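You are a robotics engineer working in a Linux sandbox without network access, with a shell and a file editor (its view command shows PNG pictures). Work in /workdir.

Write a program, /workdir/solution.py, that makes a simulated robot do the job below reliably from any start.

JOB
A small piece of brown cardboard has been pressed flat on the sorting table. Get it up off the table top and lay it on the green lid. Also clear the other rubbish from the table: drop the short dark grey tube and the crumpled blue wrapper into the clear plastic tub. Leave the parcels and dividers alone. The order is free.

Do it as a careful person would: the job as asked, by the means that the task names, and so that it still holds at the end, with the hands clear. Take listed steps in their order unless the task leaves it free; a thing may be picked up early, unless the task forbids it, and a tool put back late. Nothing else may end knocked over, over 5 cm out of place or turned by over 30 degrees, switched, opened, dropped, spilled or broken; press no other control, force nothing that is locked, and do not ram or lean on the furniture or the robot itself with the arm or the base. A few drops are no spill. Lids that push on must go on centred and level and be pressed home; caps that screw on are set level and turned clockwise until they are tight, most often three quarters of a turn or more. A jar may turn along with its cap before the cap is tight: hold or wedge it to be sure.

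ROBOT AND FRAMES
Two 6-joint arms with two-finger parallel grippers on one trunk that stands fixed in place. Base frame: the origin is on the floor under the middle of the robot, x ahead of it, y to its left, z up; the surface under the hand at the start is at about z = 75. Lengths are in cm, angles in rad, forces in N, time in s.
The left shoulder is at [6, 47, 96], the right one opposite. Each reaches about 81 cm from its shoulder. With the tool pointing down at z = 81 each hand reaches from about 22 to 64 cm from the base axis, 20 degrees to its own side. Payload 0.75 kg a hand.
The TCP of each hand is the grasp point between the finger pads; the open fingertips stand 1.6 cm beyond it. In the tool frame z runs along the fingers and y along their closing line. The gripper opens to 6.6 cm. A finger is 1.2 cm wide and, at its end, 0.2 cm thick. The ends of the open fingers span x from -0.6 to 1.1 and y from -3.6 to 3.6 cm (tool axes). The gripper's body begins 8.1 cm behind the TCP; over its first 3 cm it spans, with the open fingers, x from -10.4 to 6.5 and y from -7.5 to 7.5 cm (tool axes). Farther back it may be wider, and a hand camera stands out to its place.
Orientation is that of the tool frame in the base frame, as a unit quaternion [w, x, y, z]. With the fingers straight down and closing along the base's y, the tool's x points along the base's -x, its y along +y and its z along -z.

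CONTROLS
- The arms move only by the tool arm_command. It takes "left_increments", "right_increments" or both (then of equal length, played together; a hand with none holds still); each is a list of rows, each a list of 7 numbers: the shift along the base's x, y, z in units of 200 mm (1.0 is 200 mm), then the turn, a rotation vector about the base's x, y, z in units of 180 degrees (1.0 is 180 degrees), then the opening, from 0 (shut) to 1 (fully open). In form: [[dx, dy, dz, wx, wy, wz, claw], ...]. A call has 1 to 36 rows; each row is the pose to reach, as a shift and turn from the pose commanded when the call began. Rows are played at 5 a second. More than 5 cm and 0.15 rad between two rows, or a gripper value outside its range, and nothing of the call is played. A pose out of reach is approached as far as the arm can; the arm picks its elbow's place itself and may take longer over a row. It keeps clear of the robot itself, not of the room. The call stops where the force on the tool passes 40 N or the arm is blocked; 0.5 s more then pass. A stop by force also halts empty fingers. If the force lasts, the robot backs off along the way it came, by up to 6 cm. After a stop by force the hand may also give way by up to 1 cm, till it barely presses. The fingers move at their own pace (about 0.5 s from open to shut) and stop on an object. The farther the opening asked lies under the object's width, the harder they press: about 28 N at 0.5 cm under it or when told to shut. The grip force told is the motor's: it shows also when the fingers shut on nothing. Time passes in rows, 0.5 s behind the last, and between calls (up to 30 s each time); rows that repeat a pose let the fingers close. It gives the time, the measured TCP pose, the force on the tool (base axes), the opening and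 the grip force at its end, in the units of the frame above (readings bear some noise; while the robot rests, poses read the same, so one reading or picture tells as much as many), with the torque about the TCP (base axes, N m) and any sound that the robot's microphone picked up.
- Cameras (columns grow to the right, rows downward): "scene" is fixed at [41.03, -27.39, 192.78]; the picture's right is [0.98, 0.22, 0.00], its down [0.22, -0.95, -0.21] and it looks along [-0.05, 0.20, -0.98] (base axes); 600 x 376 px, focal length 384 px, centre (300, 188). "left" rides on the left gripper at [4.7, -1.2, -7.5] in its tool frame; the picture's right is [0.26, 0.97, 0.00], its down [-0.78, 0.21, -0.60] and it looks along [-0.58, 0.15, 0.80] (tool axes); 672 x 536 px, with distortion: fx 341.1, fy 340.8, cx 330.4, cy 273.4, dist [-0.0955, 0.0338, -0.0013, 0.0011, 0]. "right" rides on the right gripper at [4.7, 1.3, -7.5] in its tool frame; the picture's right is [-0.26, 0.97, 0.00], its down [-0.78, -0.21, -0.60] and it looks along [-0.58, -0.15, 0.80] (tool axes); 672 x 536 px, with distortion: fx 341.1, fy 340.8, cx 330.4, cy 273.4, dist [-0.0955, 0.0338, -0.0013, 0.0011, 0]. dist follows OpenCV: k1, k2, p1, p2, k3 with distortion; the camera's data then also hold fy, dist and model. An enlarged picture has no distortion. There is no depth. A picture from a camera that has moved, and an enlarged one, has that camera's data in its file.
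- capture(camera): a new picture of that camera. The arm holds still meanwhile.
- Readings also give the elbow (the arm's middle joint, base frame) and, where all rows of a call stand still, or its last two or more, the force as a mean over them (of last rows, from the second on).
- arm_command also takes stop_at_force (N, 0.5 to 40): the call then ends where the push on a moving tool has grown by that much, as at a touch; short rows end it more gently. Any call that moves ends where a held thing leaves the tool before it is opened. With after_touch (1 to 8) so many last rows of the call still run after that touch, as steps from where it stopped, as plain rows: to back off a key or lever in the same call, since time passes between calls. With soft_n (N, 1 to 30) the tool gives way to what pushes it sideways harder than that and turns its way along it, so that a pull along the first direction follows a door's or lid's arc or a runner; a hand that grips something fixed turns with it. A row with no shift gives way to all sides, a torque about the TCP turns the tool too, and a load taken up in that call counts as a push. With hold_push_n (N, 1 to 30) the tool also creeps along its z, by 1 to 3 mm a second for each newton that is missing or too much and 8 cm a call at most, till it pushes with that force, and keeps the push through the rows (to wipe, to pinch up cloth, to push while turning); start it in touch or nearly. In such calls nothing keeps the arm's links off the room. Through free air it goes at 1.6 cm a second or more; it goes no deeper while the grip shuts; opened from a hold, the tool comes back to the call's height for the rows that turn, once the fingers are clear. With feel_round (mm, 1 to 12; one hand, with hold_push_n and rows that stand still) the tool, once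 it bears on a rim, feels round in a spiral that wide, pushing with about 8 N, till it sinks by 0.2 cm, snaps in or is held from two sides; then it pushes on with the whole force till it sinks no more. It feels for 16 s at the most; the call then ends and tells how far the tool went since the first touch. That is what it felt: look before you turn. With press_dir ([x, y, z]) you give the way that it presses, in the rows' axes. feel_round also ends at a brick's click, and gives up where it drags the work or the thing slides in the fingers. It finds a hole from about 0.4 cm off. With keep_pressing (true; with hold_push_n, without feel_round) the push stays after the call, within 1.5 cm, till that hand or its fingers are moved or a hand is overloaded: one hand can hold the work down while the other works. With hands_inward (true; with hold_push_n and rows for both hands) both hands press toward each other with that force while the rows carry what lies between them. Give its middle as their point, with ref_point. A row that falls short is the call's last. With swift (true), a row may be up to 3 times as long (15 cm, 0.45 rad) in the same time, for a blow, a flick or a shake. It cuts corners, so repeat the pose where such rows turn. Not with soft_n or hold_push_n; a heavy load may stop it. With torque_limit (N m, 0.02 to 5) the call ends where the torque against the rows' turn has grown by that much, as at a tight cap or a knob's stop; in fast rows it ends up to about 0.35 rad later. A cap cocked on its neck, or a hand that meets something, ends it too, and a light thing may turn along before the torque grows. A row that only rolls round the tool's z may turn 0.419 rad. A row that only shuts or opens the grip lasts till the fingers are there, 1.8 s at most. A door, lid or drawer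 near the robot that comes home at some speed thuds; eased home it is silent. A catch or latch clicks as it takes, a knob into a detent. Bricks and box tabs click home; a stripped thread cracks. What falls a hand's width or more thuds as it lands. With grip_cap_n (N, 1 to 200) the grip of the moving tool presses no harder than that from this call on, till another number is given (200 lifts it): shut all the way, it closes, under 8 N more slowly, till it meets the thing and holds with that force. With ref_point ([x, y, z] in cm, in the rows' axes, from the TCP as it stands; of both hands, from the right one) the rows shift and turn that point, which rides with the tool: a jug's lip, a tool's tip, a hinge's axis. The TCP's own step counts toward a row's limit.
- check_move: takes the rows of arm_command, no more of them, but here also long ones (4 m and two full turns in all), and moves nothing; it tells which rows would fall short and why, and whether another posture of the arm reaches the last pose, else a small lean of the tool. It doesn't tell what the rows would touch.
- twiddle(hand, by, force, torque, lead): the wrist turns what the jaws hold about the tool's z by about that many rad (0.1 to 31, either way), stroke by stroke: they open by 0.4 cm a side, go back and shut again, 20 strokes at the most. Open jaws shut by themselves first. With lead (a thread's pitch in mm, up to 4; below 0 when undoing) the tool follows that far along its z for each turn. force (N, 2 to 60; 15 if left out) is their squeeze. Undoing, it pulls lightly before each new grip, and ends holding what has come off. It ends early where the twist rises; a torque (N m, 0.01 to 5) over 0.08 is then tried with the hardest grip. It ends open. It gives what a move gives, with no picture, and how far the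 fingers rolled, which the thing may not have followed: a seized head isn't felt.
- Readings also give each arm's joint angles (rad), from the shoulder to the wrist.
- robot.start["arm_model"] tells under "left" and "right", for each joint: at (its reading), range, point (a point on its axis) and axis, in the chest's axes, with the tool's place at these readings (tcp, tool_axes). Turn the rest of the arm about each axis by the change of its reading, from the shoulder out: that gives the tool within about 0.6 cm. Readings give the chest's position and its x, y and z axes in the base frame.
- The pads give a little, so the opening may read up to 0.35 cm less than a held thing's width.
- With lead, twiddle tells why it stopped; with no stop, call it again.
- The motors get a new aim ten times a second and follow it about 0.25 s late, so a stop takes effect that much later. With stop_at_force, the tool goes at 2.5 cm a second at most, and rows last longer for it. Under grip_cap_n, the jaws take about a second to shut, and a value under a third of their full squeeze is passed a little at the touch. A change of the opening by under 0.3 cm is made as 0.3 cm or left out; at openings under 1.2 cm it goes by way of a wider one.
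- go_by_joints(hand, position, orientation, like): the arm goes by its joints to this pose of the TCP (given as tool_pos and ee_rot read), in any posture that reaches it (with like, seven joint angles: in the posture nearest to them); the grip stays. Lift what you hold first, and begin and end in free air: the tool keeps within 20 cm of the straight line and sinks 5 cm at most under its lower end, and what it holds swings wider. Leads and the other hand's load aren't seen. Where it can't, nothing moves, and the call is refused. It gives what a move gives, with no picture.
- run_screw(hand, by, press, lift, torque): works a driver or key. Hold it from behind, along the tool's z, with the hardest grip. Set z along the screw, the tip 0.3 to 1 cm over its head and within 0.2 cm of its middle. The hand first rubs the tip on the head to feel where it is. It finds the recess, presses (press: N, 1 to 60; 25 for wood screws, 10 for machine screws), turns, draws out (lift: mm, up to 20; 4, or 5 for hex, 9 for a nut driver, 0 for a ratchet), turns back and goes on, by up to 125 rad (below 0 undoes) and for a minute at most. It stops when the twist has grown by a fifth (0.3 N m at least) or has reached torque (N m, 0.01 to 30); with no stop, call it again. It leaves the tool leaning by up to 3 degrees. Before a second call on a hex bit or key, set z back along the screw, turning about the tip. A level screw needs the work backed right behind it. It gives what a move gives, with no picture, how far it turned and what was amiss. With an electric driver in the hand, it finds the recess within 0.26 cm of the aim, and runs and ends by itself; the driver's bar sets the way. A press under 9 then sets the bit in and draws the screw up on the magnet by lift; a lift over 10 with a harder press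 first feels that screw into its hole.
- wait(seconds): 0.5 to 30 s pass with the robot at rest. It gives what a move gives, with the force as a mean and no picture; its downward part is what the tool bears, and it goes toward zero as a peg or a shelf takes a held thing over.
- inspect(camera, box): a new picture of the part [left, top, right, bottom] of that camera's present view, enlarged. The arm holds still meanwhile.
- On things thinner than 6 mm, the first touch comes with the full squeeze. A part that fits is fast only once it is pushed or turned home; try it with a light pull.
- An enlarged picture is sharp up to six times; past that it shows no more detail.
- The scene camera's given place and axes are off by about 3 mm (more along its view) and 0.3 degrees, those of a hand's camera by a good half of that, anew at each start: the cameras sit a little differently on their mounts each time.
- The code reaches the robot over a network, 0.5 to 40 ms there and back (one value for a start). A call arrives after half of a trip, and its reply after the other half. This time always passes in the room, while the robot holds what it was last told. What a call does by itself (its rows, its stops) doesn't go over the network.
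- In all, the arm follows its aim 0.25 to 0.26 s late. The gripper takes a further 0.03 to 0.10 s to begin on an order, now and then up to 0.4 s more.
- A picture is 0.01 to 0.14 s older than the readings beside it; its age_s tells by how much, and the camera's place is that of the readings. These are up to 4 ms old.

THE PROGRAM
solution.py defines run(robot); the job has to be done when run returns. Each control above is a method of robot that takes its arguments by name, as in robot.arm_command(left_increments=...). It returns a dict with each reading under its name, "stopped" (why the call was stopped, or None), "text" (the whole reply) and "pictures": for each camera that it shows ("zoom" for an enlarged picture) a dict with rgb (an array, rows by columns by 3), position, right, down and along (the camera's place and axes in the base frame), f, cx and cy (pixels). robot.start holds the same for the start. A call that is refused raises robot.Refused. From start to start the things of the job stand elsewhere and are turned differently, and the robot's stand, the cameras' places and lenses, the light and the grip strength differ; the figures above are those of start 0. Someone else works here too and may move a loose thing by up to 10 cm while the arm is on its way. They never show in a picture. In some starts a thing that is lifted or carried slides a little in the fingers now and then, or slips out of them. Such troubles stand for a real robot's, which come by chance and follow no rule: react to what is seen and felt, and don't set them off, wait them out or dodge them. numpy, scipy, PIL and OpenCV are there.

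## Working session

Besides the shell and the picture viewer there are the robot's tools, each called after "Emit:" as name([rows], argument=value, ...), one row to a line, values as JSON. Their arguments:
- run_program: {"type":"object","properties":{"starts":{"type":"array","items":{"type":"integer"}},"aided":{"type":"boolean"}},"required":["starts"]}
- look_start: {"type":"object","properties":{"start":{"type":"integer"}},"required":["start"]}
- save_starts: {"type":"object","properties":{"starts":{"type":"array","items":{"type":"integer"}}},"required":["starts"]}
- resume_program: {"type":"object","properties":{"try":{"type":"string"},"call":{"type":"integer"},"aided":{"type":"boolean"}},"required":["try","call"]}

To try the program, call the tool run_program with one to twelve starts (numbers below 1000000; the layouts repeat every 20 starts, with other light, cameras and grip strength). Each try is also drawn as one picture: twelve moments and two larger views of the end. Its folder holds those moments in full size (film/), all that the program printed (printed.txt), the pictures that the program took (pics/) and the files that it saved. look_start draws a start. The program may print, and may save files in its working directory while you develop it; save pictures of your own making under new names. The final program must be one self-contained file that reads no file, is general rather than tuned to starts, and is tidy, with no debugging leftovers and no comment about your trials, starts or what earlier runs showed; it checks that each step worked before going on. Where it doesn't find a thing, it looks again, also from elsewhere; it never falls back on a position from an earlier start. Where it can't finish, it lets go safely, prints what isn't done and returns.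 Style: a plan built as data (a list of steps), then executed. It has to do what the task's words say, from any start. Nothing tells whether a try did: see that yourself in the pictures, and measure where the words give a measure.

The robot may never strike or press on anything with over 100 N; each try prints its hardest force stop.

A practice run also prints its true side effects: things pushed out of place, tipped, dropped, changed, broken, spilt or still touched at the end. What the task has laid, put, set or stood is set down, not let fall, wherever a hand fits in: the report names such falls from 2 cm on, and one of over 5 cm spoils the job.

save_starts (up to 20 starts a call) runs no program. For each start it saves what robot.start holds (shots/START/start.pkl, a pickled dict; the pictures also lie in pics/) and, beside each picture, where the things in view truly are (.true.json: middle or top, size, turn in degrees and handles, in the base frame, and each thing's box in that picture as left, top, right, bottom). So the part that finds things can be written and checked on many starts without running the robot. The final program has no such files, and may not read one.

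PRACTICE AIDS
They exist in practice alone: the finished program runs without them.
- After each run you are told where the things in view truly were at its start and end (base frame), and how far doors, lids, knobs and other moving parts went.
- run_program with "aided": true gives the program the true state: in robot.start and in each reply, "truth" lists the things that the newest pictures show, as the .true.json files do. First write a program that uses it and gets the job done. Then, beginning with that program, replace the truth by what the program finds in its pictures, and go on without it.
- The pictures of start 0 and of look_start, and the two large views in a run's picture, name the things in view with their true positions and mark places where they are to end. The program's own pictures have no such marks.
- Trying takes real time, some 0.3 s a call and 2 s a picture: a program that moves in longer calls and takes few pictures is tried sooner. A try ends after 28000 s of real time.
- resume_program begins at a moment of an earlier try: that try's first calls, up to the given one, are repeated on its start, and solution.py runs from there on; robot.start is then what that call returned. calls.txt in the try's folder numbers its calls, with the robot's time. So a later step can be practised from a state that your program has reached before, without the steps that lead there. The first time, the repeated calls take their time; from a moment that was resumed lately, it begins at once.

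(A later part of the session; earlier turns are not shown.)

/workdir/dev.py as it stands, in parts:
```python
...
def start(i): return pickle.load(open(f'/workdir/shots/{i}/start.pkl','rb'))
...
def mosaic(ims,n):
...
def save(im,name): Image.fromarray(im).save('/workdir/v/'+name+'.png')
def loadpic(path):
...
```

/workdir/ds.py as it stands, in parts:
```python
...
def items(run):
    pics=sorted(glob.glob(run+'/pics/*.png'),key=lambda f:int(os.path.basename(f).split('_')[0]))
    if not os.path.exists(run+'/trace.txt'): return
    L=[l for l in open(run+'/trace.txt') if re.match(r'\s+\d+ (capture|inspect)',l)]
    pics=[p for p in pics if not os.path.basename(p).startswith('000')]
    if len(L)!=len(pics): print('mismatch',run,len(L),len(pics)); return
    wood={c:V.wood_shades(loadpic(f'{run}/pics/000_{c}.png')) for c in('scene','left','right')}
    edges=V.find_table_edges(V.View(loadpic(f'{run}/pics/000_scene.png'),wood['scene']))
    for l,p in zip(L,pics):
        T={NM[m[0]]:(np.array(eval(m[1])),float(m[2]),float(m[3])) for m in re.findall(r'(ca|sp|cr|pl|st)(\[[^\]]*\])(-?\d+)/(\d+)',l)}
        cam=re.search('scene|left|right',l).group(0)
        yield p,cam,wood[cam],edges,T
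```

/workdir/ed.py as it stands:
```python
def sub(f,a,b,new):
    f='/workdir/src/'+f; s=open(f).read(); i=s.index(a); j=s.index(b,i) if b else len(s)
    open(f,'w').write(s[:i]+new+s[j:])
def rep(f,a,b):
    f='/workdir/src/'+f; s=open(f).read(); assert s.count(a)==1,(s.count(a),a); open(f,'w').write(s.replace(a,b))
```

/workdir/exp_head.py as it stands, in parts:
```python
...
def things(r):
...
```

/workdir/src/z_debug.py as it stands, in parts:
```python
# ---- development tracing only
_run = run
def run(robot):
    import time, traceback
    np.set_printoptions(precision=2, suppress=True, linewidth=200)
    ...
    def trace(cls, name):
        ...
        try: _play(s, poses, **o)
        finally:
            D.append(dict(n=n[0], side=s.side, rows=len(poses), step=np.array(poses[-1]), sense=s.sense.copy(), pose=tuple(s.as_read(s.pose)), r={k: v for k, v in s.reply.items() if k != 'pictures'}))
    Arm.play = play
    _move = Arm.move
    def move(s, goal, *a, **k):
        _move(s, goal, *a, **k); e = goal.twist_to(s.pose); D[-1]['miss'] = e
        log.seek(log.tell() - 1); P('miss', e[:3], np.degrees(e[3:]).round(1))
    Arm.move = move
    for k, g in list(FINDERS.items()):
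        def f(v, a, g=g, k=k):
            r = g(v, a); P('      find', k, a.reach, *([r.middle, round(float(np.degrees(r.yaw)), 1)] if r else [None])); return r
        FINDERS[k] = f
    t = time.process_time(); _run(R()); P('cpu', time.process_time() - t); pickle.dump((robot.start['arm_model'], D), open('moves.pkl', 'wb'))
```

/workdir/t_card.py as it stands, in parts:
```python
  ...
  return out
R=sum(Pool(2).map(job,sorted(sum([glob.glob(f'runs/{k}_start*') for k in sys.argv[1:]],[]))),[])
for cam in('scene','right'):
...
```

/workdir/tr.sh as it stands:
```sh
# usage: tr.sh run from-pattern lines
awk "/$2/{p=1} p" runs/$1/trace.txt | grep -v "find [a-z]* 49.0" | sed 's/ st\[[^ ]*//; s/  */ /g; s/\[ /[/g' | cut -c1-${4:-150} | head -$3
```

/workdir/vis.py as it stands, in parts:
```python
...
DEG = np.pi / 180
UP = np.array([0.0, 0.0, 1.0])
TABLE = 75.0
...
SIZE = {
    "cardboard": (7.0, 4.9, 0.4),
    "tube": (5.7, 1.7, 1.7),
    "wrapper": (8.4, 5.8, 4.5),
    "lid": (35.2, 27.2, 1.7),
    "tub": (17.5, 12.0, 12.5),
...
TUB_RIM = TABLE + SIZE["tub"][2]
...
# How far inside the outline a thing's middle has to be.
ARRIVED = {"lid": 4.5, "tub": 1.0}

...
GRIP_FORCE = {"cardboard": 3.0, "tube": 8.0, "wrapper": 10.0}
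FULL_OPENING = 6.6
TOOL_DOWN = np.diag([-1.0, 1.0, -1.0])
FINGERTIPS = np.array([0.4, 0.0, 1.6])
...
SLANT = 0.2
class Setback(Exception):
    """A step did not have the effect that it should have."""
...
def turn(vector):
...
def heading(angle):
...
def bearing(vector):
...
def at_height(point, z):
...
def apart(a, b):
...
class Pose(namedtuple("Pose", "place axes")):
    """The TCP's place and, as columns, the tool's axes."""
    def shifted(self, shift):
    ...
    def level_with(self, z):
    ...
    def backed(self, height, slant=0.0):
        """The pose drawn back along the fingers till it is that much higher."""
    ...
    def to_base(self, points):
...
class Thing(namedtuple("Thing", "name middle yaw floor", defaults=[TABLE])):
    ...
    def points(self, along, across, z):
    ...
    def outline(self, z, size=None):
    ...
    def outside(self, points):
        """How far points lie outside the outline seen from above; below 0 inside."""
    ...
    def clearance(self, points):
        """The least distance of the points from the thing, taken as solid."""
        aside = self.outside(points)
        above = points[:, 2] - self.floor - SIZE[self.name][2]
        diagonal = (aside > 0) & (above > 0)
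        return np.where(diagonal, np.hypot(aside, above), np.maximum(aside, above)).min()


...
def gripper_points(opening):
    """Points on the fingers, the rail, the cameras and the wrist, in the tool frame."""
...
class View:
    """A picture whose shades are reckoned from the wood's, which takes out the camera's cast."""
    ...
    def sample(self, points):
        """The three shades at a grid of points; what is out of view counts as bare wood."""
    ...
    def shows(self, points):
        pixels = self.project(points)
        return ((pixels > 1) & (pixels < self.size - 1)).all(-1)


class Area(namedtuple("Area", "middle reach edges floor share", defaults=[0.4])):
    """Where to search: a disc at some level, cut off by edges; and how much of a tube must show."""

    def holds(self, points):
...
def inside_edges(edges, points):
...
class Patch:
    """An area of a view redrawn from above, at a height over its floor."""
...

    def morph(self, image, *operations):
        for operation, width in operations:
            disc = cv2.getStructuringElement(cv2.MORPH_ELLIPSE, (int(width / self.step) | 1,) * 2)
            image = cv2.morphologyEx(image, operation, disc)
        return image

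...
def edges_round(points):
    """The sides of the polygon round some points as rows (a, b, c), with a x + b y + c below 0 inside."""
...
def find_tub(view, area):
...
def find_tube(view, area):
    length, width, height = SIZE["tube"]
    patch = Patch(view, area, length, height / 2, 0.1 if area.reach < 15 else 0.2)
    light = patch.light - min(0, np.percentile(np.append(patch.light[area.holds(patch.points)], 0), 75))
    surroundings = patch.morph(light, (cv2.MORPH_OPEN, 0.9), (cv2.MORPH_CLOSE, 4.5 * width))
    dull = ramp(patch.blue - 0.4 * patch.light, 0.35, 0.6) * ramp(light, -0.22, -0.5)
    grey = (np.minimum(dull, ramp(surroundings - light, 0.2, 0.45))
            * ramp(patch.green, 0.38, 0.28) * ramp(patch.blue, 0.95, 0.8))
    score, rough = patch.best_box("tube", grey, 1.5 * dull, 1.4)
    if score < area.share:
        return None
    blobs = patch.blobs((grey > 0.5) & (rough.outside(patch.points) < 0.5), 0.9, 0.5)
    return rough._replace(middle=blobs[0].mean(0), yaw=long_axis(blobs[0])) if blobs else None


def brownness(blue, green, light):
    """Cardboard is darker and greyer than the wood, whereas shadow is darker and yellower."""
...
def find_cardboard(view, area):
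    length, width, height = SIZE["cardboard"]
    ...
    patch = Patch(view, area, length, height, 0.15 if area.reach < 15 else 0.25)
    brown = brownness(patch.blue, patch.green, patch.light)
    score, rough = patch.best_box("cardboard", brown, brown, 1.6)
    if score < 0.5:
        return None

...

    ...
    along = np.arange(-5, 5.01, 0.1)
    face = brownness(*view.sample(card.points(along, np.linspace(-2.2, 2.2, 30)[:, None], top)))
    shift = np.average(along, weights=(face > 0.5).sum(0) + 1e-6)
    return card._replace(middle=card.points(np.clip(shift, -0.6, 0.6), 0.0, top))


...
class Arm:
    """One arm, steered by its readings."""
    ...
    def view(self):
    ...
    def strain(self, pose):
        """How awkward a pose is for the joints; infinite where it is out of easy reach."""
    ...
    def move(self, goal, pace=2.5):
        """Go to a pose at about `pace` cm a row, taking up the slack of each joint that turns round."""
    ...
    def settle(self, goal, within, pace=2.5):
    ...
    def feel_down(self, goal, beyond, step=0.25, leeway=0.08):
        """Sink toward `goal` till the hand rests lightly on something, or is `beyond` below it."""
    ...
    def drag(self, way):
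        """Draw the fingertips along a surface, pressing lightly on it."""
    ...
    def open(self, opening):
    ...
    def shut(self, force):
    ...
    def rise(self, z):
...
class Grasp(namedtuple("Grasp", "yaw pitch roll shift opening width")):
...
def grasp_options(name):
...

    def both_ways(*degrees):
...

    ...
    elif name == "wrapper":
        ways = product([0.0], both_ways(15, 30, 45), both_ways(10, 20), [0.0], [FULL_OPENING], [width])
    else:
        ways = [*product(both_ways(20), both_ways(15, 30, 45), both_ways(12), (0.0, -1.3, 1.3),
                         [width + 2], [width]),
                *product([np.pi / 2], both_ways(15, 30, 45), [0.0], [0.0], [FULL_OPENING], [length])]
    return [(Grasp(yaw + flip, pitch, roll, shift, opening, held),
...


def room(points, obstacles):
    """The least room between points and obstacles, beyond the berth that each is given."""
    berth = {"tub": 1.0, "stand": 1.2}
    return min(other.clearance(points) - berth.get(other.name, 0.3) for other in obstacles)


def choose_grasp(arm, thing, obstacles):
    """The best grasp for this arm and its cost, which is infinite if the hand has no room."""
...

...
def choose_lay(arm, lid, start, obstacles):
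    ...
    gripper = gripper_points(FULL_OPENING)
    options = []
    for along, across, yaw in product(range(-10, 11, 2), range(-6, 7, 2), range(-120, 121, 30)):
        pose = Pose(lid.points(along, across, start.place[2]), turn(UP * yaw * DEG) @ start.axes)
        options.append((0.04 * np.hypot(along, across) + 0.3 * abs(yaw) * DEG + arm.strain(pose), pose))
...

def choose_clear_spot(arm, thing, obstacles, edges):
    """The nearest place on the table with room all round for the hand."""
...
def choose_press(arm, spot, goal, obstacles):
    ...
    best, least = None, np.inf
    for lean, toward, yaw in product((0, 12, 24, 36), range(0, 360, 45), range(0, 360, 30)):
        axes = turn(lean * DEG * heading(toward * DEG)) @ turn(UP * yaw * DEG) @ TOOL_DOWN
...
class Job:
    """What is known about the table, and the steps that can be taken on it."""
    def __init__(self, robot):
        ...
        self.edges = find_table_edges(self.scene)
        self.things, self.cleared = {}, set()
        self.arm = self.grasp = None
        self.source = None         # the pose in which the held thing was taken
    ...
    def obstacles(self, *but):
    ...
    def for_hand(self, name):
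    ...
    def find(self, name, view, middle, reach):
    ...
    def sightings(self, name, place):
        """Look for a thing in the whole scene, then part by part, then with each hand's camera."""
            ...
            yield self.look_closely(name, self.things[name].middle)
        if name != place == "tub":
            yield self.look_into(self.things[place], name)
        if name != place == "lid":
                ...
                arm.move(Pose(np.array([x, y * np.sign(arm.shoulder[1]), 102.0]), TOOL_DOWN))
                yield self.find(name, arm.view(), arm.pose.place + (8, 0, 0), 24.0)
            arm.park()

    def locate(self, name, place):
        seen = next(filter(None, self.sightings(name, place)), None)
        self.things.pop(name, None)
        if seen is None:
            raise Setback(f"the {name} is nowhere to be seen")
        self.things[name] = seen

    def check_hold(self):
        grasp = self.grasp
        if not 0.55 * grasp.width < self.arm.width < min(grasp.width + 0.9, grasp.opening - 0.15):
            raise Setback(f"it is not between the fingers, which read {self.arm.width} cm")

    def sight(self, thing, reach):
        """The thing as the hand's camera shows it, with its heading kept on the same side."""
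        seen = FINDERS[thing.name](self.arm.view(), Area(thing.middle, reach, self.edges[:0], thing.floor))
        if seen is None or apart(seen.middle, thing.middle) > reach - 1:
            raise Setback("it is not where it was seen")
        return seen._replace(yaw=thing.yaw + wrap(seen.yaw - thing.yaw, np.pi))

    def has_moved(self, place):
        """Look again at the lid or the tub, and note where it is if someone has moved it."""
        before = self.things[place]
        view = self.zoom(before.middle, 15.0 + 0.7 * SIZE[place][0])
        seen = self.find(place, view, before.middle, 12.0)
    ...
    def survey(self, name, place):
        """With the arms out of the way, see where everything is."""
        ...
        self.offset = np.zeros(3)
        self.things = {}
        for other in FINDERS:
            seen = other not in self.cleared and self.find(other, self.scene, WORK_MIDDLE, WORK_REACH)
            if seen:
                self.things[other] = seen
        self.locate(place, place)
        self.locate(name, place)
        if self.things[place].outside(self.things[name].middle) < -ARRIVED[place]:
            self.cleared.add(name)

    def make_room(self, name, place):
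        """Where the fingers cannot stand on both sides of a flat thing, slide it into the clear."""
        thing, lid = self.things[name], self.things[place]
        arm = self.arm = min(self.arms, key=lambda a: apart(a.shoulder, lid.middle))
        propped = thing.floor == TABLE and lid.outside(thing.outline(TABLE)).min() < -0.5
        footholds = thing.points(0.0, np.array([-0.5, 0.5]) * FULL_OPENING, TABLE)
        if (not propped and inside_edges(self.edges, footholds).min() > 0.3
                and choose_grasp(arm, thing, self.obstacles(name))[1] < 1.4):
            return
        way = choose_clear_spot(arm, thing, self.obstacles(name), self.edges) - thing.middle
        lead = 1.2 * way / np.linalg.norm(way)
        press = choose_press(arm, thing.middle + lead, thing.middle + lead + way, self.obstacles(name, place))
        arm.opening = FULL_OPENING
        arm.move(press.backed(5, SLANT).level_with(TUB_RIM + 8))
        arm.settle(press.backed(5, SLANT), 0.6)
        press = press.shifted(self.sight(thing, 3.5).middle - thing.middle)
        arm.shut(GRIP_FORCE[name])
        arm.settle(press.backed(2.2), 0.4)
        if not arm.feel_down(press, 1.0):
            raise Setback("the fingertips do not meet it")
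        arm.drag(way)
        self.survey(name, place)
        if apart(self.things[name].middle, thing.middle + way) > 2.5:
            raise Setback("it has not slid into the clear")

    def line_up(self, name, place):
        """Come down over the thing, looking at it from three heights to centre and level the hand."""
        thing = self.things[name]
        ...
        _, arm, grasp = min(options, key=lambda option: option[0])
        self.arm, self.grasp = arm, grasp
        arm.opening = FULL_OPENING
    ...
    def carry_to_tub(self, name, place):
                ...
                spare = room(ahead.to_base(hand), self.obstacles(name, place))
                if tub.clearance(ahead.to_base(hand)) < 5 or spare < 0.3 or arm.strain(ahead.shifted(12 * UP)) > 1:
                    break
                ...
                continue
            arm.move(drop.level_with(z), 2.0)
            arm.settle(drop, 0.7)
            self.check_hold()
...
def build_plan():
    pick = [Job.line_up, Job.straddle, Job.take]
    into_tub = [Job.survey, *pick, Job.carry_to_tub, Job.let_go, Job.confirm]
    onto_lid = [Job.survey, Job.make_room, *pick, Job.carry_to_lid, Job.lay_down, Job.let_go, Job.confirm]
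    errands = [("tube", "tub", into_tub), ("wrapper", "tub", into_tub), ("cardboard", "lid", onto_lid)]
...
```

View /workdir/v/a.png

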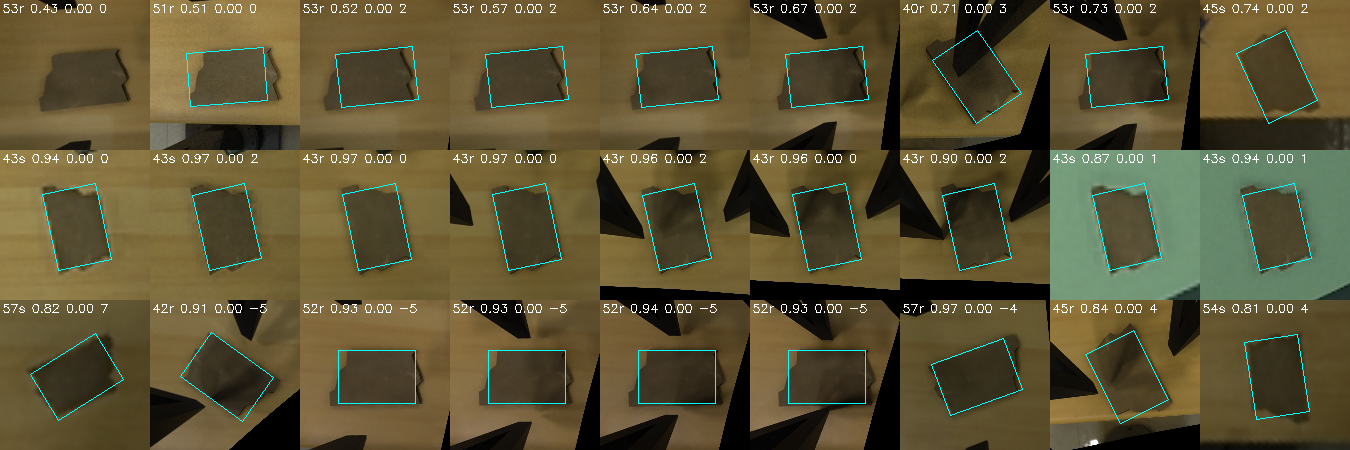

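Emit:
run_program(starts=[61,71,78,68,66,50], aided=true)

```text
start 61: the program ran to its end; ended at 220 s after 167 calls; force stops 0; side effects: none; picture: runs/013_start61/film.png
truly, at the start (base frame, cm): cardboard scrap middle [26.2, -29.9, 75.2], turned -108.0 degrees; storage bin lid middle [56.4, -29.0, 75.8], turned -10.0 degrees; spent roll core middle [33.0, 17.0, 75.8], turned -60.0 degrees; plastic tub middle [53.1, 12.1, 81.2], turned -112.0 degrees; crumpled wrapper middle [24.1, -6.5, 77.2], turned 149.0 degrees
truly, at the end (base frame, cm): cardboard scrap middle [54.4, -29.2, 76.9], turned -108.0 degrees; storage bin lid middle [57.2, -29.0, 75.8], turned -10.0 degrees; spent roll core middle [46.4, 19.0, 75.8], turned -26.0 degrees; plastic tub middle [53.1, 12.1, 81.2], turned -113.0 degrees; crumpled wrapper middle [52.8, 10.2, 77.3], turned 174.0 degrees; parcel middle [55.1, 67.2, 114.4], turned -97.0 degrees; parcel middle [55.9, 68.9, 105.4], turned -86.0 degrees; parcel middle [55.4, 69.6, 96.5], turned -96.0 degrees; parcel middle [54.9, 71.3, 88.1], turned -85.0 degrees; parcel middle [53.2, 70.4, 79.5], turned -92.0 degrees
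tube, line_up: it is not where it was seen
tube, carry_to_tub: stopped in row 9 (left hand): the held thing left the tool; the commanded pose is now the measured one
tube, line_up: no hand has room to take it
tube, line_up: no hand has room to take it
tube, line_up: no hand has room to take it
tube, line_up: no hand has room to take it
tube, line_up: no hand has room to take it
Not done: the tube could not be brought to the tub.

start 71: the program ran to its end; ended at 172 s after 136 calls; force stops 0; side effects: none; picture: runs/013_start71/film.png
truly, at the start (base frame, cm): cardboard scrap middle [26.0, -26.8, 75.2], turned -90.0 degrees; storage bin lid middle [62.8, -29.2, 75.8], turned 116.0 degrees; spent roll core middle [38.0, 22.0, 75.8], turned -60.0 degrees; plastic tub middle [56.8, 17.5, 81.2], turned 12.0 degrees; crumpled wrapper middle [38.7, 13.4, 77.2], turned 165.0 degrees
truly, at the end (base frame, cm): cardboard scrap middle [57.3, -32.1, 76.9], turned -90.0 degrees; storage bin lid middle [63.0, -29.2, 75.8], turned 116.0 degrees; spent roll core middle [57.6, 22.5, 76.2], turned -121.0 degrees; plastic tub middle [56.8, 17.5, 81.2], turned 12.0 degrees; crumpled wrapper middle [57.9, 15.1, 77.6], turned -94.0 degrees
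Done: the tube and the wrapper are in the tub, and the cardboard lies on the lid.

start 78: the program ran to its end; ended at 176 s after 136 calls; force stops 0; side effects: none; picture: runs/013_start78/film.png
truly, at the start (base frame, cm): cardboard scrap middle [24.6, -17.7, 75.2], turned 137.0 degrees; storage bin lid middle [57.1, -27.0, 75.8], turned -39.0 degrees; spent roll core middle [33.0, 17.0, 75.8], turned -60.0 degrees; plastic tub middle [52.8, 14.3, 81.2], turned -69.0 degrees; crumpled wrapper middle [24.2, 0.9, 77.2], turned 55.0 degrees
truly, at the end (base frame, cm): cardboard scrap middle [53.1, -26.8, 76.9], turned 138.0 degrees; storage bin lid middle [56.7, -27.5, 75.8], turned -39.0 degrees; plastic tub middle [52.8, 14.3, 81.2], turned -70.0 degrees; crumpled wrapper middle [52.3, 13.6, 77.6], turned 155.0 degrees; parcel middle [55.1, 67.2, 114.4], turned -97.0 degrees; parcel middle [55.9, 68.9, 105.4], turned -86.0 degrees; parcel middle [55.4, 69.6, 96.5], turned -96.0 degrees; parcel middle [54.9, 71.3, 88.1], turned -85.0 degrees; parcel middle [53.2, 70.4, 79.5], turned -92.0 degrees
Done: the tube and the wrapper are in the tub, and the cardboard lies on the lid.

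start 68: the program ran to its end; ended at 165 s after 132 calls; force stops 0; side effects: none; picture: runs/013_start68/film.png
truly, at the start (base frame, cm): cardboard scrap middle [26.4, -6.2, 75.2], turned 81.0 degrees; storage bin lid middle [58.2, -23.9, 75.8], turned 130.0 degrees; spent roll core middle [33.0, 22.0, 75.8], turned -60.0 degrees; plastic tub middle [54.2, 19.2, 81.2], turned 105.0 degrees; crumpled wrapper middle [36.7, 11.4, 77.2], turned -86.0 degrees
truly, at the end (base frame, cm): cardboard scrap middle [55.7, -24.1, 76.9], turned 81.0 degrees; storage bin lid middle [58.7, -23.9, 75.8], turned 130.0 degrees; spent roll core middle [48.9, 21.7, 76.2], turned -76.0 degrees; plastic tub middle [54.2, 19.2, 81.2], turned 105.0 degrees; crumpled wrapper middle [54.2, 19.1, 77.6], turned 65.0 degrees
Done: the tube and the wrapper are in the tub, and the cardboard lies on the lid.

start 66: the program ran to its end; ended at 353 s after 290 calls; force stops 0; side effects: none; picture: runs/013_start66/film.png
truly, at the start (base frame, cm): cardboard scrap middle [30.5, -9.1, 75.2], turned 54.0 degrees; storage bin lid middle [58.5, -23.7, 75.8], turned -61.0 degrees; spent roll core middle [38.0, 17.0, 75.8], turned -60.0 degrees; plastic tub middle [63.9, 8.2, 81.2], turned 76.0 degrees; crumpled wrapper middle [27.2, 5.7, 77.2], turned -53.0 degrees
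truly, at the end (base frame, cm): cardboard scrap middle [55.1, -26.1, 76.9], turned 54.0 degrees; storage bin lid middle [59.1, -24.0, 75.8], turned -61.0 degrees; plastic tub middle [63.9, 8.2, 81.2], turned 76.0 degrees; crumpled wrapper middle [61.4, 8.6, 77.3], turned -33.0 degrees
tube, confirm: it has not ended up at the tub
tube, line_up: it is not where it was seen
tube, line_up: it is not where it was seen
tube, line_up: it is not where it was seen
tube, line_up: it is not where it was seen
tube, line_up: no hand has room to take it
tube, line_up: it is not where it was seen
Not done: the tube could not be brought to the tub.

start 50: the program ran to its end; ended at 190 s after 147 calls; force stops 0; side effects: none; picture: runs/013_start50/film.png
truly, at the start (base frame, cm): cardboard scrap middle [30.7, -19.2, 75.2], turned 130.0 degrees; storage bin lid middle [62.1, -15.2, 75.8], turned -18.0 degrees; spent roll core middle [43.0, 27.0, 75.8], turned -60.0 degrees; plastic tub middle [62.2, 14.5, 81.2], turned 88.0 degrees; crumpled wrapper middle [32.9, 8.0, 77.2], turned 113.0 degrees
truly, at the end (base frame, cm): cardboard scrap middle [53.8, -20.7, 76.9], turned 131.0 degrees; storage bin lid middle [62.2, -15.2, 75.8], turned -18.0 degrees; spent roll core middle [64.7, 18.3, 76.2], turned -92.0 degrees; plastic tub middle [62.2, 14.5, 81.2], turned 88.0 degrees; crumpled wrapper middle [60.6, 12.8, 77.6], turned 179.0 degrees
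cardboard, line_up: it shifted while the hand came down
Done: the tube and the wrapper are in the tub, and the cardboard lies on the lid.
```

```bash
cd /workdir && sh tr.sh 013_start66 "^let_go tube" 22 170 | sed 's/ ca\[[^ ]*//'; sh tr.sh 013_start61 "^carry_to_tub tube" 20 170 | sed 's/ ca\[[^ ]*//'; cat > show.py <<'E'
from ds import *
import sys
ims=[]
for a in sys.argv[1:]:
    run,ns=a.split(':'); run='runs/'+run.replace('_','_start'); X=list(items(run)); L=[l.split()[0] for l in open(run+'/trace.txt') if re.match(r'\s+\d+ (capture|inspect)',l)]
    for n in ns.split(','):
        if n[0].isdigit(): k=L.index(n)
        else:
            pat,o=n.split('+'); t=open(run+'/trace.txt').read(); k=len(re.findall(r'\n\s+\d+ (?:capture|inspect)',t[:t.index('\n'+pat.replace('.',' '))]))+int(o)
        im=loadpic(X[k][0])['rgb']; ims.append(cv2.resize(im,(460,int(460*im.shape[0]/im.shape[1])),interpolation=cv2.INTER_AREA))
save(mosaic(ims,min(3,len(ims))),'a')
E
python show.py 013_66:confirm.tube+0,confirm.tube+1,confirm.tube+2 013_61:survey.wrapper+-3,survey.wrapper+-2,survey.wrapper+-1
```

```text
let_go tube tub
 40 54.8 l 3 [63.97, 8.77, 93.78] F [26.9, -15.5, -1.0] g 3.74 0.0 heard: thud
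 41 55.5 l 1 [63.96, 8.77, 93.79] F [24.7, -15.8, -0.7] g 3.74 0.0 
confirm tube tub
survey tube tub
 42 56.6 l 3 [64.0, 8.77, 97.24] F [-3.8, 2.0, -9.5] g 3.74 0.0 miss [0.04 0. -0.26] [0. 0.1 -0. ]
 43 62.8 l 28 [29.02, 49.35, 107.01] F [10.3, 0.3, 3.8] g 3.74 0.0 miss [0.11 0.04 1.02] [-0.1 -1.7 -0.1]
 44 capture scene sp[69.3,3.0,78.2]-157/0 pl[63.9,8.2,81.2]76/0 cr[27.2,5.7,77.2]-53/0
 45 inspect scene sp[69.3,3.0,78.2]-157/0 pl[63.9,8.2,81.2]76/0 cr[27.2,5.7,77.2]-53/0
 find tub 4.0 [64.32 8.27 87.5 ] 166.8
 46 inspect scene sp[69.3,3.0,78.2]-157/0 pl[63.9,8.2,81.2]76/0 cr[27.2,5.7,77.2]-53/0
 find tube 10.0 None
 47 inspect scene sp[69.3,3.0,78.2]-157/0 pl[63.9,8.2,81.2]76/0 cr[27.2,5.7,77.2]-53/0
 find tube 19.0 None
 48 inspect scene sp[69.3,3.0,78.2]-157/0 pl[63.9,8.2,81.2]76/0 cr[27.2,5.7,77.2]-53/0
 find tube 19.0 None
 49 inspect scene sp[69.3,3.0,78.2]-157/0 pl[63.9,8.2,81.2]76/0 cr[27.2,5.7,77.2]-53/0
 find tube 19.0 None
 50 inspect scene sp[69.3,3.0,78.2]-157/0 pl[63.9,8.2,81.2]76/0 cr[27.2,5.7,77.2]-53/0
 find tube 19.0 None
 51 inspect scene sp[69.3,3.0,78.2]-157/0 pl[63.9,8.2,81.2]76/0 cr[27.2,5.7,77.2]-53/0
 find tube 19.0 None
carry_to_tub tube tub
 48 73.8 l 2 [40.32, 23.13, 80.46] F [-2.1, 0.6, -8.4] g 1.68 7.6 miss [0.03 -0.03 0.09] [-0. -0. -0.]
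 49 76.7 l 9 [40.5, 23.14, 94.47] F [-0.6, 0.2, -1.4] g 0.0 7.8 stopped in row 9 (left hand): the held thing left the tool; the commanded pose is now the measured one hea
SETBACK stopped in row 9 (left hand): the held thing left the tool; the commanded pose is now the measured one
recover
 50 77.5 l 1 [40.5, 23.15, 94.47] F [1.0, -1.2, 0.6] g 0.0 8.4 
 51 78.6 l 3 [40.59, 23.11, 97.09] F [-0.8, 0.2, -8.8] g 0.0 7.9 miss [0.09 -0.04 -0.41] [0.3 0.2 0. ]
 52 85.5 l 32 [29.1, 49.22, 106.19] F [8.3, -0.7, 0.9] g 0.0 8.1 miss [0.2 -0.07 0.19] [1.2 1.6 -0.2]
survey tube tub
 53 capture scene sp[46.4,19.0,75.8]-26/90 pl[53.1,12.1,81.2]-113/0 cr[24.1,-6.5,77.2]149/0
 54 inspect scene sp[46.4,19.0,75.8]-26/90 pl[53.1,12.1,81.2]-113/0 cr[24.1,-6.5,77.2]149/0
 find tub 4.0 [53.06 11.1 87.5 ] 157.0
 55 inspect scene sp[46.4,19.0,75.8]-26/90 pl[53.1,12.1,81.2]-113/0 cr[24.1,-6.5,77.2]149/0
 find tube 4.0 [46.72 17.72 75.85] 62.4
line_up tube tub
SETBACK no hand has room to take it
recover
 56 89.1 l 1 [29.05, 49.23, 106.19] F [7.9, 0.1, 0.3] g 0.0 8.0 
survey tube tub
 57 capture scene sp[46.4,19.0,75.8]-26/90 pl[53.1,12.1,81.2]-113/0 cr[24.1,-6.5,77.2]149/0
```

View /workdir/v/a.png

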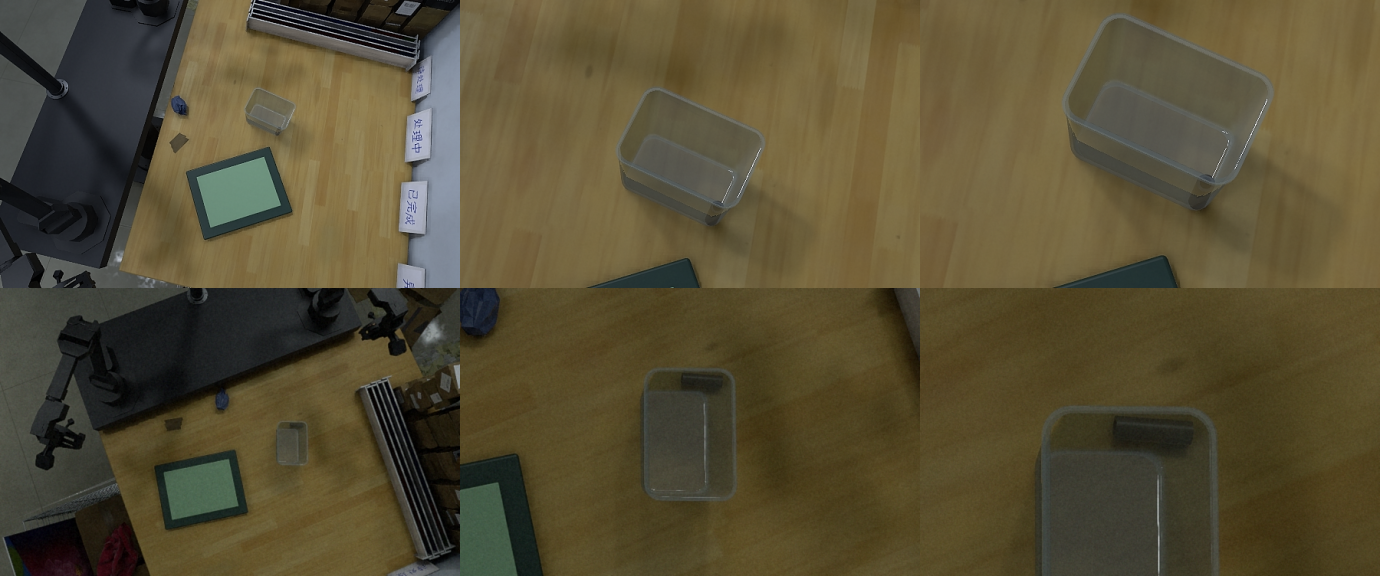

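```bash
cd /workdir && awk '/^let_go tube/{p=1} /^survey wrapper/{exit} p' runs/013_start66/trace.txt | grep -B1 "find tube.*\[" | cut -c1-70 | grep -v "^--" | head -20; python show.py 013_66:$(awk '/^let_go tube/{p=1} /^survey wrapper/{exit} p' runs/013_start66/trace.txt | grep -B1 "find tube.*\[" | grep -E "capture|inspect" | awk '{print $1}' | sed -n '1p;4p;6p' | paste -sd,)
```

```text
    63 capture right ca[30.5,-9.1,75.2]54/0 st[58.5,-23.7,75.8]-61/0 s
      find tube 24.0 [ 42.28 -45.75  75.85] 168.7
    80 capture left ca[30.5,-9.1,75.2]54/0 st[58.5,-23.7,75.8]-61/0 sp
      find tube 24.0 [41.91 15.23 75.85] -177.1
    103 capture left ca[30.5,-9.1,75.2]54/0 st[58.5,-23.7,75.8]-61/0 s
      find tube 24.0 [21.52 12.14 75.85] 96.0
    124 capture left ca[30.5,-9.1,75.2]54/0 st[58.5,-23.7,75.8]-61/0 s
      find tube 24.0 [21.62 12.5  75.85] 97.1
    145 capture left ca[30.5,-9.1,75.2]54/0 st[58.5,-23.7,75.8]-61/0 s
      find tube 24.0 [21.56 12.26 75.85] 97.8
    171 capture right ca[30.5,-9.1,75.2]54/0 st[58.5,-23.7,75.8]-61/0 
      find tube 24.0 [ 41.92 -45.87  75.85] 170.3
    188 capture left ca[30.5,-9.1,75.2]54/0 st[58.5,-23.7,75.8]-61/0 s
      find tube 24.0 [41.75 20.96 75.85] -179.4
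```

View /workdir/v/a.png

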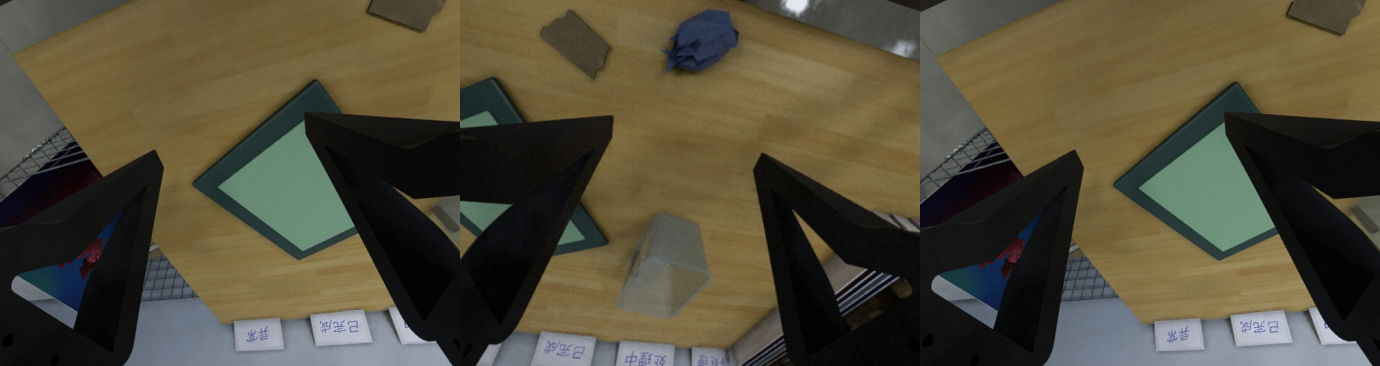

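```bash
cd /workdir && python - <<'E'
from ed import *
f='b_vision.py'
rep(f,'''        return ((pixels > 1) & (pixels < self.size - 1)).all(-1)
''','''        return ((pixels > 1) & (pixels < self.size - 1)).all(-1)

    def shows_all_round(self, thing):
        ring = thing.outline(thing.middle[2], np.add(SIZE[thing.name][:2], 2))
        return np.all(self.sample(ring[None])[2] != 0)
''')
rep(f,'''    def morph(''','''    def dimming(self):
        """How light the area's background is."""
        plain = self.area.holds(self.points) & (self.blue < 0.45) & (self.green < 0.25) & (self.light != 0)
        return np.clip(np.percentile(np.append(self.light[plain], 0), 75), -0.5, 0.3)

    def morph(''')
rep(f,"    light = patch.light - min(0, np.percentile(np.append(patch.light[area.holds(patch.points)], 0), 75))\n","    light = patch.light - min(0, patch.background(area.holds(patch.points)))\n")
sub(f,"    def dimming","    def morph(",'''    def background(self, mask):
        """How light the brighter part of the marked cells is."""
        return np.percentile(np.append(self.light[mask & (self.light != 0)], 0), 75)

''')
rep(f,"    brown = brownness(patch.blue, patch.green, patch.light)\n","    glare = max(0, patch.background(patch.blue < 0.15))\n    brown = brownness(patch.blue, patch.green, patch.light - glare)\n")
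rep(f,"    face = brownness(*view.sample(card.points(along, np.linspace(-2.2, 2.2, 30)[:, None], top)))\n","    blue, green, light = view.sample(card.points(along, np.linspace(-2.2, 2.2, 30)[:, None], top))\n    face = brownness(blue, green, light - glare)\n")
f='d_plan.py'
sub(f,"def room(","def choose_grasp",'''def room(points, obstacles):
    """The least room between points and obstacles, beyond the berth that each is given."""
    berth = {"tub": np.interp(points[:, 2], (TABLE, TUB_RIM), (-1.8, 0.8)), "stand": 1.2}  # the tub tapers
    return min((other.clearance(points) - berth.get(other.name, 0.3)).min() for other in obstacles)


''')
rep(f,"both_ways(10, 20), [0.0]","both_ways(10, 20, 30), [0.0]")
rep(f,"product([np.pi / 2], both_ways(15, 30, 45)","product([np.pi / 2], both_ways(15, 30, 45, 55)")
rep(f,"both_ways(15, 30, 45), both_ways(12),","both_ways(15, 30, 45), both_ways(12, 24),")
rep(f,"product((0, 12, 24, 36), range(0, 360, 45)","product((0, 12, 24, 36, 48), range(0, 360, 30)")
f='a_head.py'
rep(f,'"""The least distance of the points from the thing, taken as solid."""','"""The distances of points from the thing, taken as solid."""')
rep(f,"np.maximum(aside, above)).min()","np.maximum(aside, above))")
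rep(f,'"tub": 1.0}','"tub": 1.1}')
f='e_job.py'
rep(f,"if tub.clearance(ahead.to_base(hand)) < 5","if room(ahead.to_base(hand), [tub]) < 5")
rep(f,'''        if name != place == "tub":
''','''        if name in self.brought:
''')
rep(f,'''                yield self.find(name, arm.view(), arm.pose.place + (8, 0, 0), 24.0)
''','''                view = arm.view()
                seen = self.find(name, view, arm.pose.place + (8, 0, 0), 24.0)
                yield seen if seen and view.shows_all_round(seen) else None
''')
sub(f,"    def locate","    def check_hold",'''    def locate(self, name, place):
        seen = next(filter(None, self.sightings(name, place)), None)
        self.things.pop(name, None)
        if seen:
            self.things[name] = seen
        elif name in self.brought:
            print(f"The {name} went down over the tub and is not on the table; the rim may hide it.")
        else:
            raise Setback(f"the {name} is nowhere to be seen")
        self.brought.discard(name)
        return seen

    def best_grasp(self, name, place):
        """The cost, the arm and the grasp with which the thing is best taken to its place."""
        options = []
        for arm in self.arms:
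            stretch = apart(arm.shoulder, self.things[place].middle)
            grasp, cost = choose_grasp(arm, self.things[name], self.obstacles(name))
            if grasp and stretch < (70 if place == "lid" else 78):
                options.append((cost + 0.1 * max(0, stretch - 62), arm, grasp))
        return min(options, key=lambda option: option[0], default=(np.inf, None, None))

''')
rep(f,'''        self.locate(place, place)
        self.locate(name, place)
        if self.things[place].outside(self.things[name].middle) < -ARRIVED[place]:
''','''        goal, thing = self.locate(place, place), self.locate(name, place)
        if thing is None or goal.outside(thing.middle) < -ARRIVED[place]:
''')
rep(f,"        self.things, self.cleared = {}, set()\n","        self.things = {}\n        self.cleared = set()       # the things that are in their places\n        self.brought = set()       # the things that were last seen in the hand, going over the tub\n")
rep(f,"            arm.move(drop.level_with(z), 2.0)\n","            self.brought.add(name)\n            arm.move(drop.level_with(z), 2.0)\n")
sub(f,"    def make_room","    def line_up",'''    def make_room(self, name, place):
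        """Where the fingers cannot stand on both sides of a thing, slide it into the clear."""
        thing, others = self.things[name], self.obstacles(name)
        cost = self.best_grasp(name, place)[0]
        if name == "cardboard":
            propped = thing.floor == TABLE and self.things["lid"].outside(thing.outline(TABLE)).min() < -0.5
            footholds = thing.points(0.0, np.array([-0.5, 0.5]) * FULL_OPENING, TABLE)
            if cost < 1.4 and not propped and inside_edges(self.edges, footholds).min() > 0.3:
                return
        elif cost < np.inf:
            return
        arm, press, way = choose_slide(self.arms, thing, others, self.edges)
        self.arm, arm.opening = arm, FULL_OPENING
        arm.move(press.backed(5, SLANT).level_with(TUB_RIM + 9))
        arm.settle(press.backed(5, SLANT), 0.6)
        press = press.shifted(self.sight(thing, 3.5).middle - thing.middle)
        arm.shut(GRIP_FORCE["cardboard"])
        arm.settle(press.backed(2.0), 0.4)
        if not arm.feel_down(press, 1.0):
            raise Setback("the fingertips do not meet it")
        arm.drag(way)
        arm.back_out()
        self.survey(name, place)
        if apart(self.things[name].middle, thing.middle + way) > 2.5:
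            raise Setback("it has not slid into the clear")

''')
sub(f,"        options = []\n        for arm in self.arms:\n            grasp, cost = choose_grasp(arm, thing","        self.arm, self.grasp = arm, grasp",'''        _, arm, grasp = self.best_grasp(name, place)
        if grasp is None:
            raise Setback("no hand has room to take it")
''')
rep(f,"    pick = [Job.line_up, Job.straddle, Job.take]\n    into_tub = [Job.survey, *pick,","    pick = [Job.survey, Job.make_room, Job.line_up, Job.straddle, Job.take]\n    into_tub = [*pick,")
rep(f,"[Job.survey, Job.make_room, *pick, Job.carry_to_lid","[*pick, Job.carry_to_lid")
rep(f,"        arm.back_out()\n","")
f='d_plan.py'
sub(f,"def choose_clear_spot",None,'''def clear_way(thing, obstacles, edges):
    """The shortest free shift that leaves the thing with room all round for a hand."""
    berth = {"stand": 10.5, "tub": 14.0 if thing.name == "cardboard" else 7.0}
    for distance, angle in product(range(3, 25), range(0, 360, 15)):
        way = distance * heading(angle * DEG)
        track = thing.middle + np.outer(np.linspace(0, 1, 10), way)
        gaps = {other.name: other.outside(track) for other in obstacles}
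        if inside_edges(edges, track[-1]) > 5.5 and all(
                gap[-1] > berth.get(name, 6.0) and gap.min() > min(gap[0], 4.0) - 0.1 for name, gap in gaps.items()):
            return way
    raise Setback("there is no clear place to slide it to")


def choose_slide(arms, thing, obstacles, edges):
    """An arm, a pose with its shut fingertips on top of the thing, and the way to draw them."""
    way = clear_way(thing, obstacles, edges)
    _, width, height = SIZE[thing.name]
    ahead = (0.25 if thing.name == "cardboard" else -0.15) * width * heading(bearing(way))
    spot = at_height(thing.middle + ahead, thing.floor + height)
    gripper, tall = gripper_points(0.0), [other for other in obstacles if other.name != "lid"]
    best, least = None, np.inf
    for lean, toward, yaw, arm in product((0, 12, 24, 36, 48), range(0, 360, 30), range(0, 360, 30), arms):
        axes = turn(lean * DEG * heading(toward * DEG)) @ turn(UP * yaw * DEG) @ TOOL_DOWN
        pose = Pose(spot - axes @ FINGERTIPS, axes)
        ends = (pose.backed(5, SLANT), pose, pose.shifted(way))
        cost = lean * DEG + 0.02 * abs(apart(spot, arm.shoulder) - 35)
        if cost < least:
            spare = min(room(end.to_base(gripper), tall) for end in ends)
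            cost += max(arm.strain(end) for end in ends) + max(0, 1.5 - spare)
            if spare > 0 and cost < least:
                best, least = (arm, pose, way), cost
    if best is None:
        raise Setback("no fingertip can get at it")
    return best
''')
f='z_debug.py'
rep(f,"    Arm.move = move\n",'''    Arm.move = move
    if STAGE:
        rng = np.random.default_rng(int(robot.start['pictures']['scene']['rgb'].sum()))
        done = set()
        def stage(k):
            g = getattr(Job, k)
            def f(s, name, place):
                if name in done or name not in STAGE: return g(s, name, place)
                done.add(name); arm = s.arm; goal = s.for_hand(place); start = arm.pose
                d = heading(bearing(start.place - goal.middle) + rng.uniform(-1, 1) * (0.9 if place == 'tub' else 0.3))
                out = {'tube': rng.uniform(2, 4), 'wrapper': rng.uniform(3, 6), 'cardboard': rng.uniform(-3, 4)}[name]
                p = next(goal.middle + r * d for r in np.arange(0, 40, .1) if goal.outside(goal.middle + r * d) > out)
                if place == 'tub': arm.rise(93)
                for _ in range(50):
                    to = Pose(at_height(p, arm.pose.place[2]), turn(UP * rng.uniform(-1.5, 1.5)) @ start.axes)
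                    if arm.strain(to) < 1: break
                arm.settle(to, .5, 2.0)
                if place == 'tub': arm.settle(to.level_with(89.5 if name == 'wrapper' else 89), .5)
                arm.open(s.grasp.opening); s.load = None
                raise Setback(f'staged release {out:.1f}')
            f.__name__ = k; setattr(Job, k, f)
        stage('carry_to_tub'); stage('carry_to_lid')
''')
rep(f,"_run = run\n","_run = run\nSTAGE = ()\n")
E
cat > mk.sh <<'E'
cd /workdir; cat src/[a-e]_*.py > vis.py; if [ "$1" = final ]; then cp vis.py solution.py; else sed "s/^STAGE = ()/STAGE = '$1'/" src/z_debug.py | cat vis.py - > solution.py; fi
E
sh mk.sh "tube wrapper cardboard"; python t_card.py 011 012 | grep score; cat > t_empty.py <<'E'
from ds import *
import sys
bb=V.Patch.best_box; S=[]
def f(s,*a):
    r=bb(s,*a); S.append(r); return r
V.Patch.best_box=f
out=[]
for run in sorted(sum([glob.glob(f'runs/{k}_start*') for k in sys.argv[1:]],[])):
  for p,cam,wood,e,T in list(items(run))[1:2]:
    v=V.View(loadpic(p),wood); tub=V.find_tub(v,V.Area(T['tub'][0],4,e,75.))
    V.find_tube(v,V.Area(tub.middle,10.,V.edges_round(tub.outline(75,V.TUB_FLOOR)),75.,.22)); out.append(round(float(S[-1][0]),2))
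print(sorted(out))
E
python t_empty.py 009 011 012 013
```

```text
scene 72 score [0.74 0.76 0.81 0.93 0.97 0.98] edge [0. 0. 0. 0. 0. 0.] yaw [-4.   -3.64 -1.23  0.5   2.    7.  ]
right 184 score [0.71 0.82 0.85 0.95 0.97 0.98] edge [0. 0. 0. 0. 0. 0.] yaw [-5.   -4.5  -3.85  2.    3.5   4.5 ]
[0.0, 0.0, 0.0, 0.0, 0.0, 0.0, 0.0, 0.0, 0.0, 0.0, 0.02, 0.02, 0.02, 0.02, 0.04, 0.04, 0.04, 0.05, 0.05, 0.06, 0.07, 0.07, 0.07, 0.11, 0.13, 0.13, 0.14, 0.16, 0.18, 0.18, 0.2, 0.2, 0.22, 0.36, 0.37, 0.41]
```

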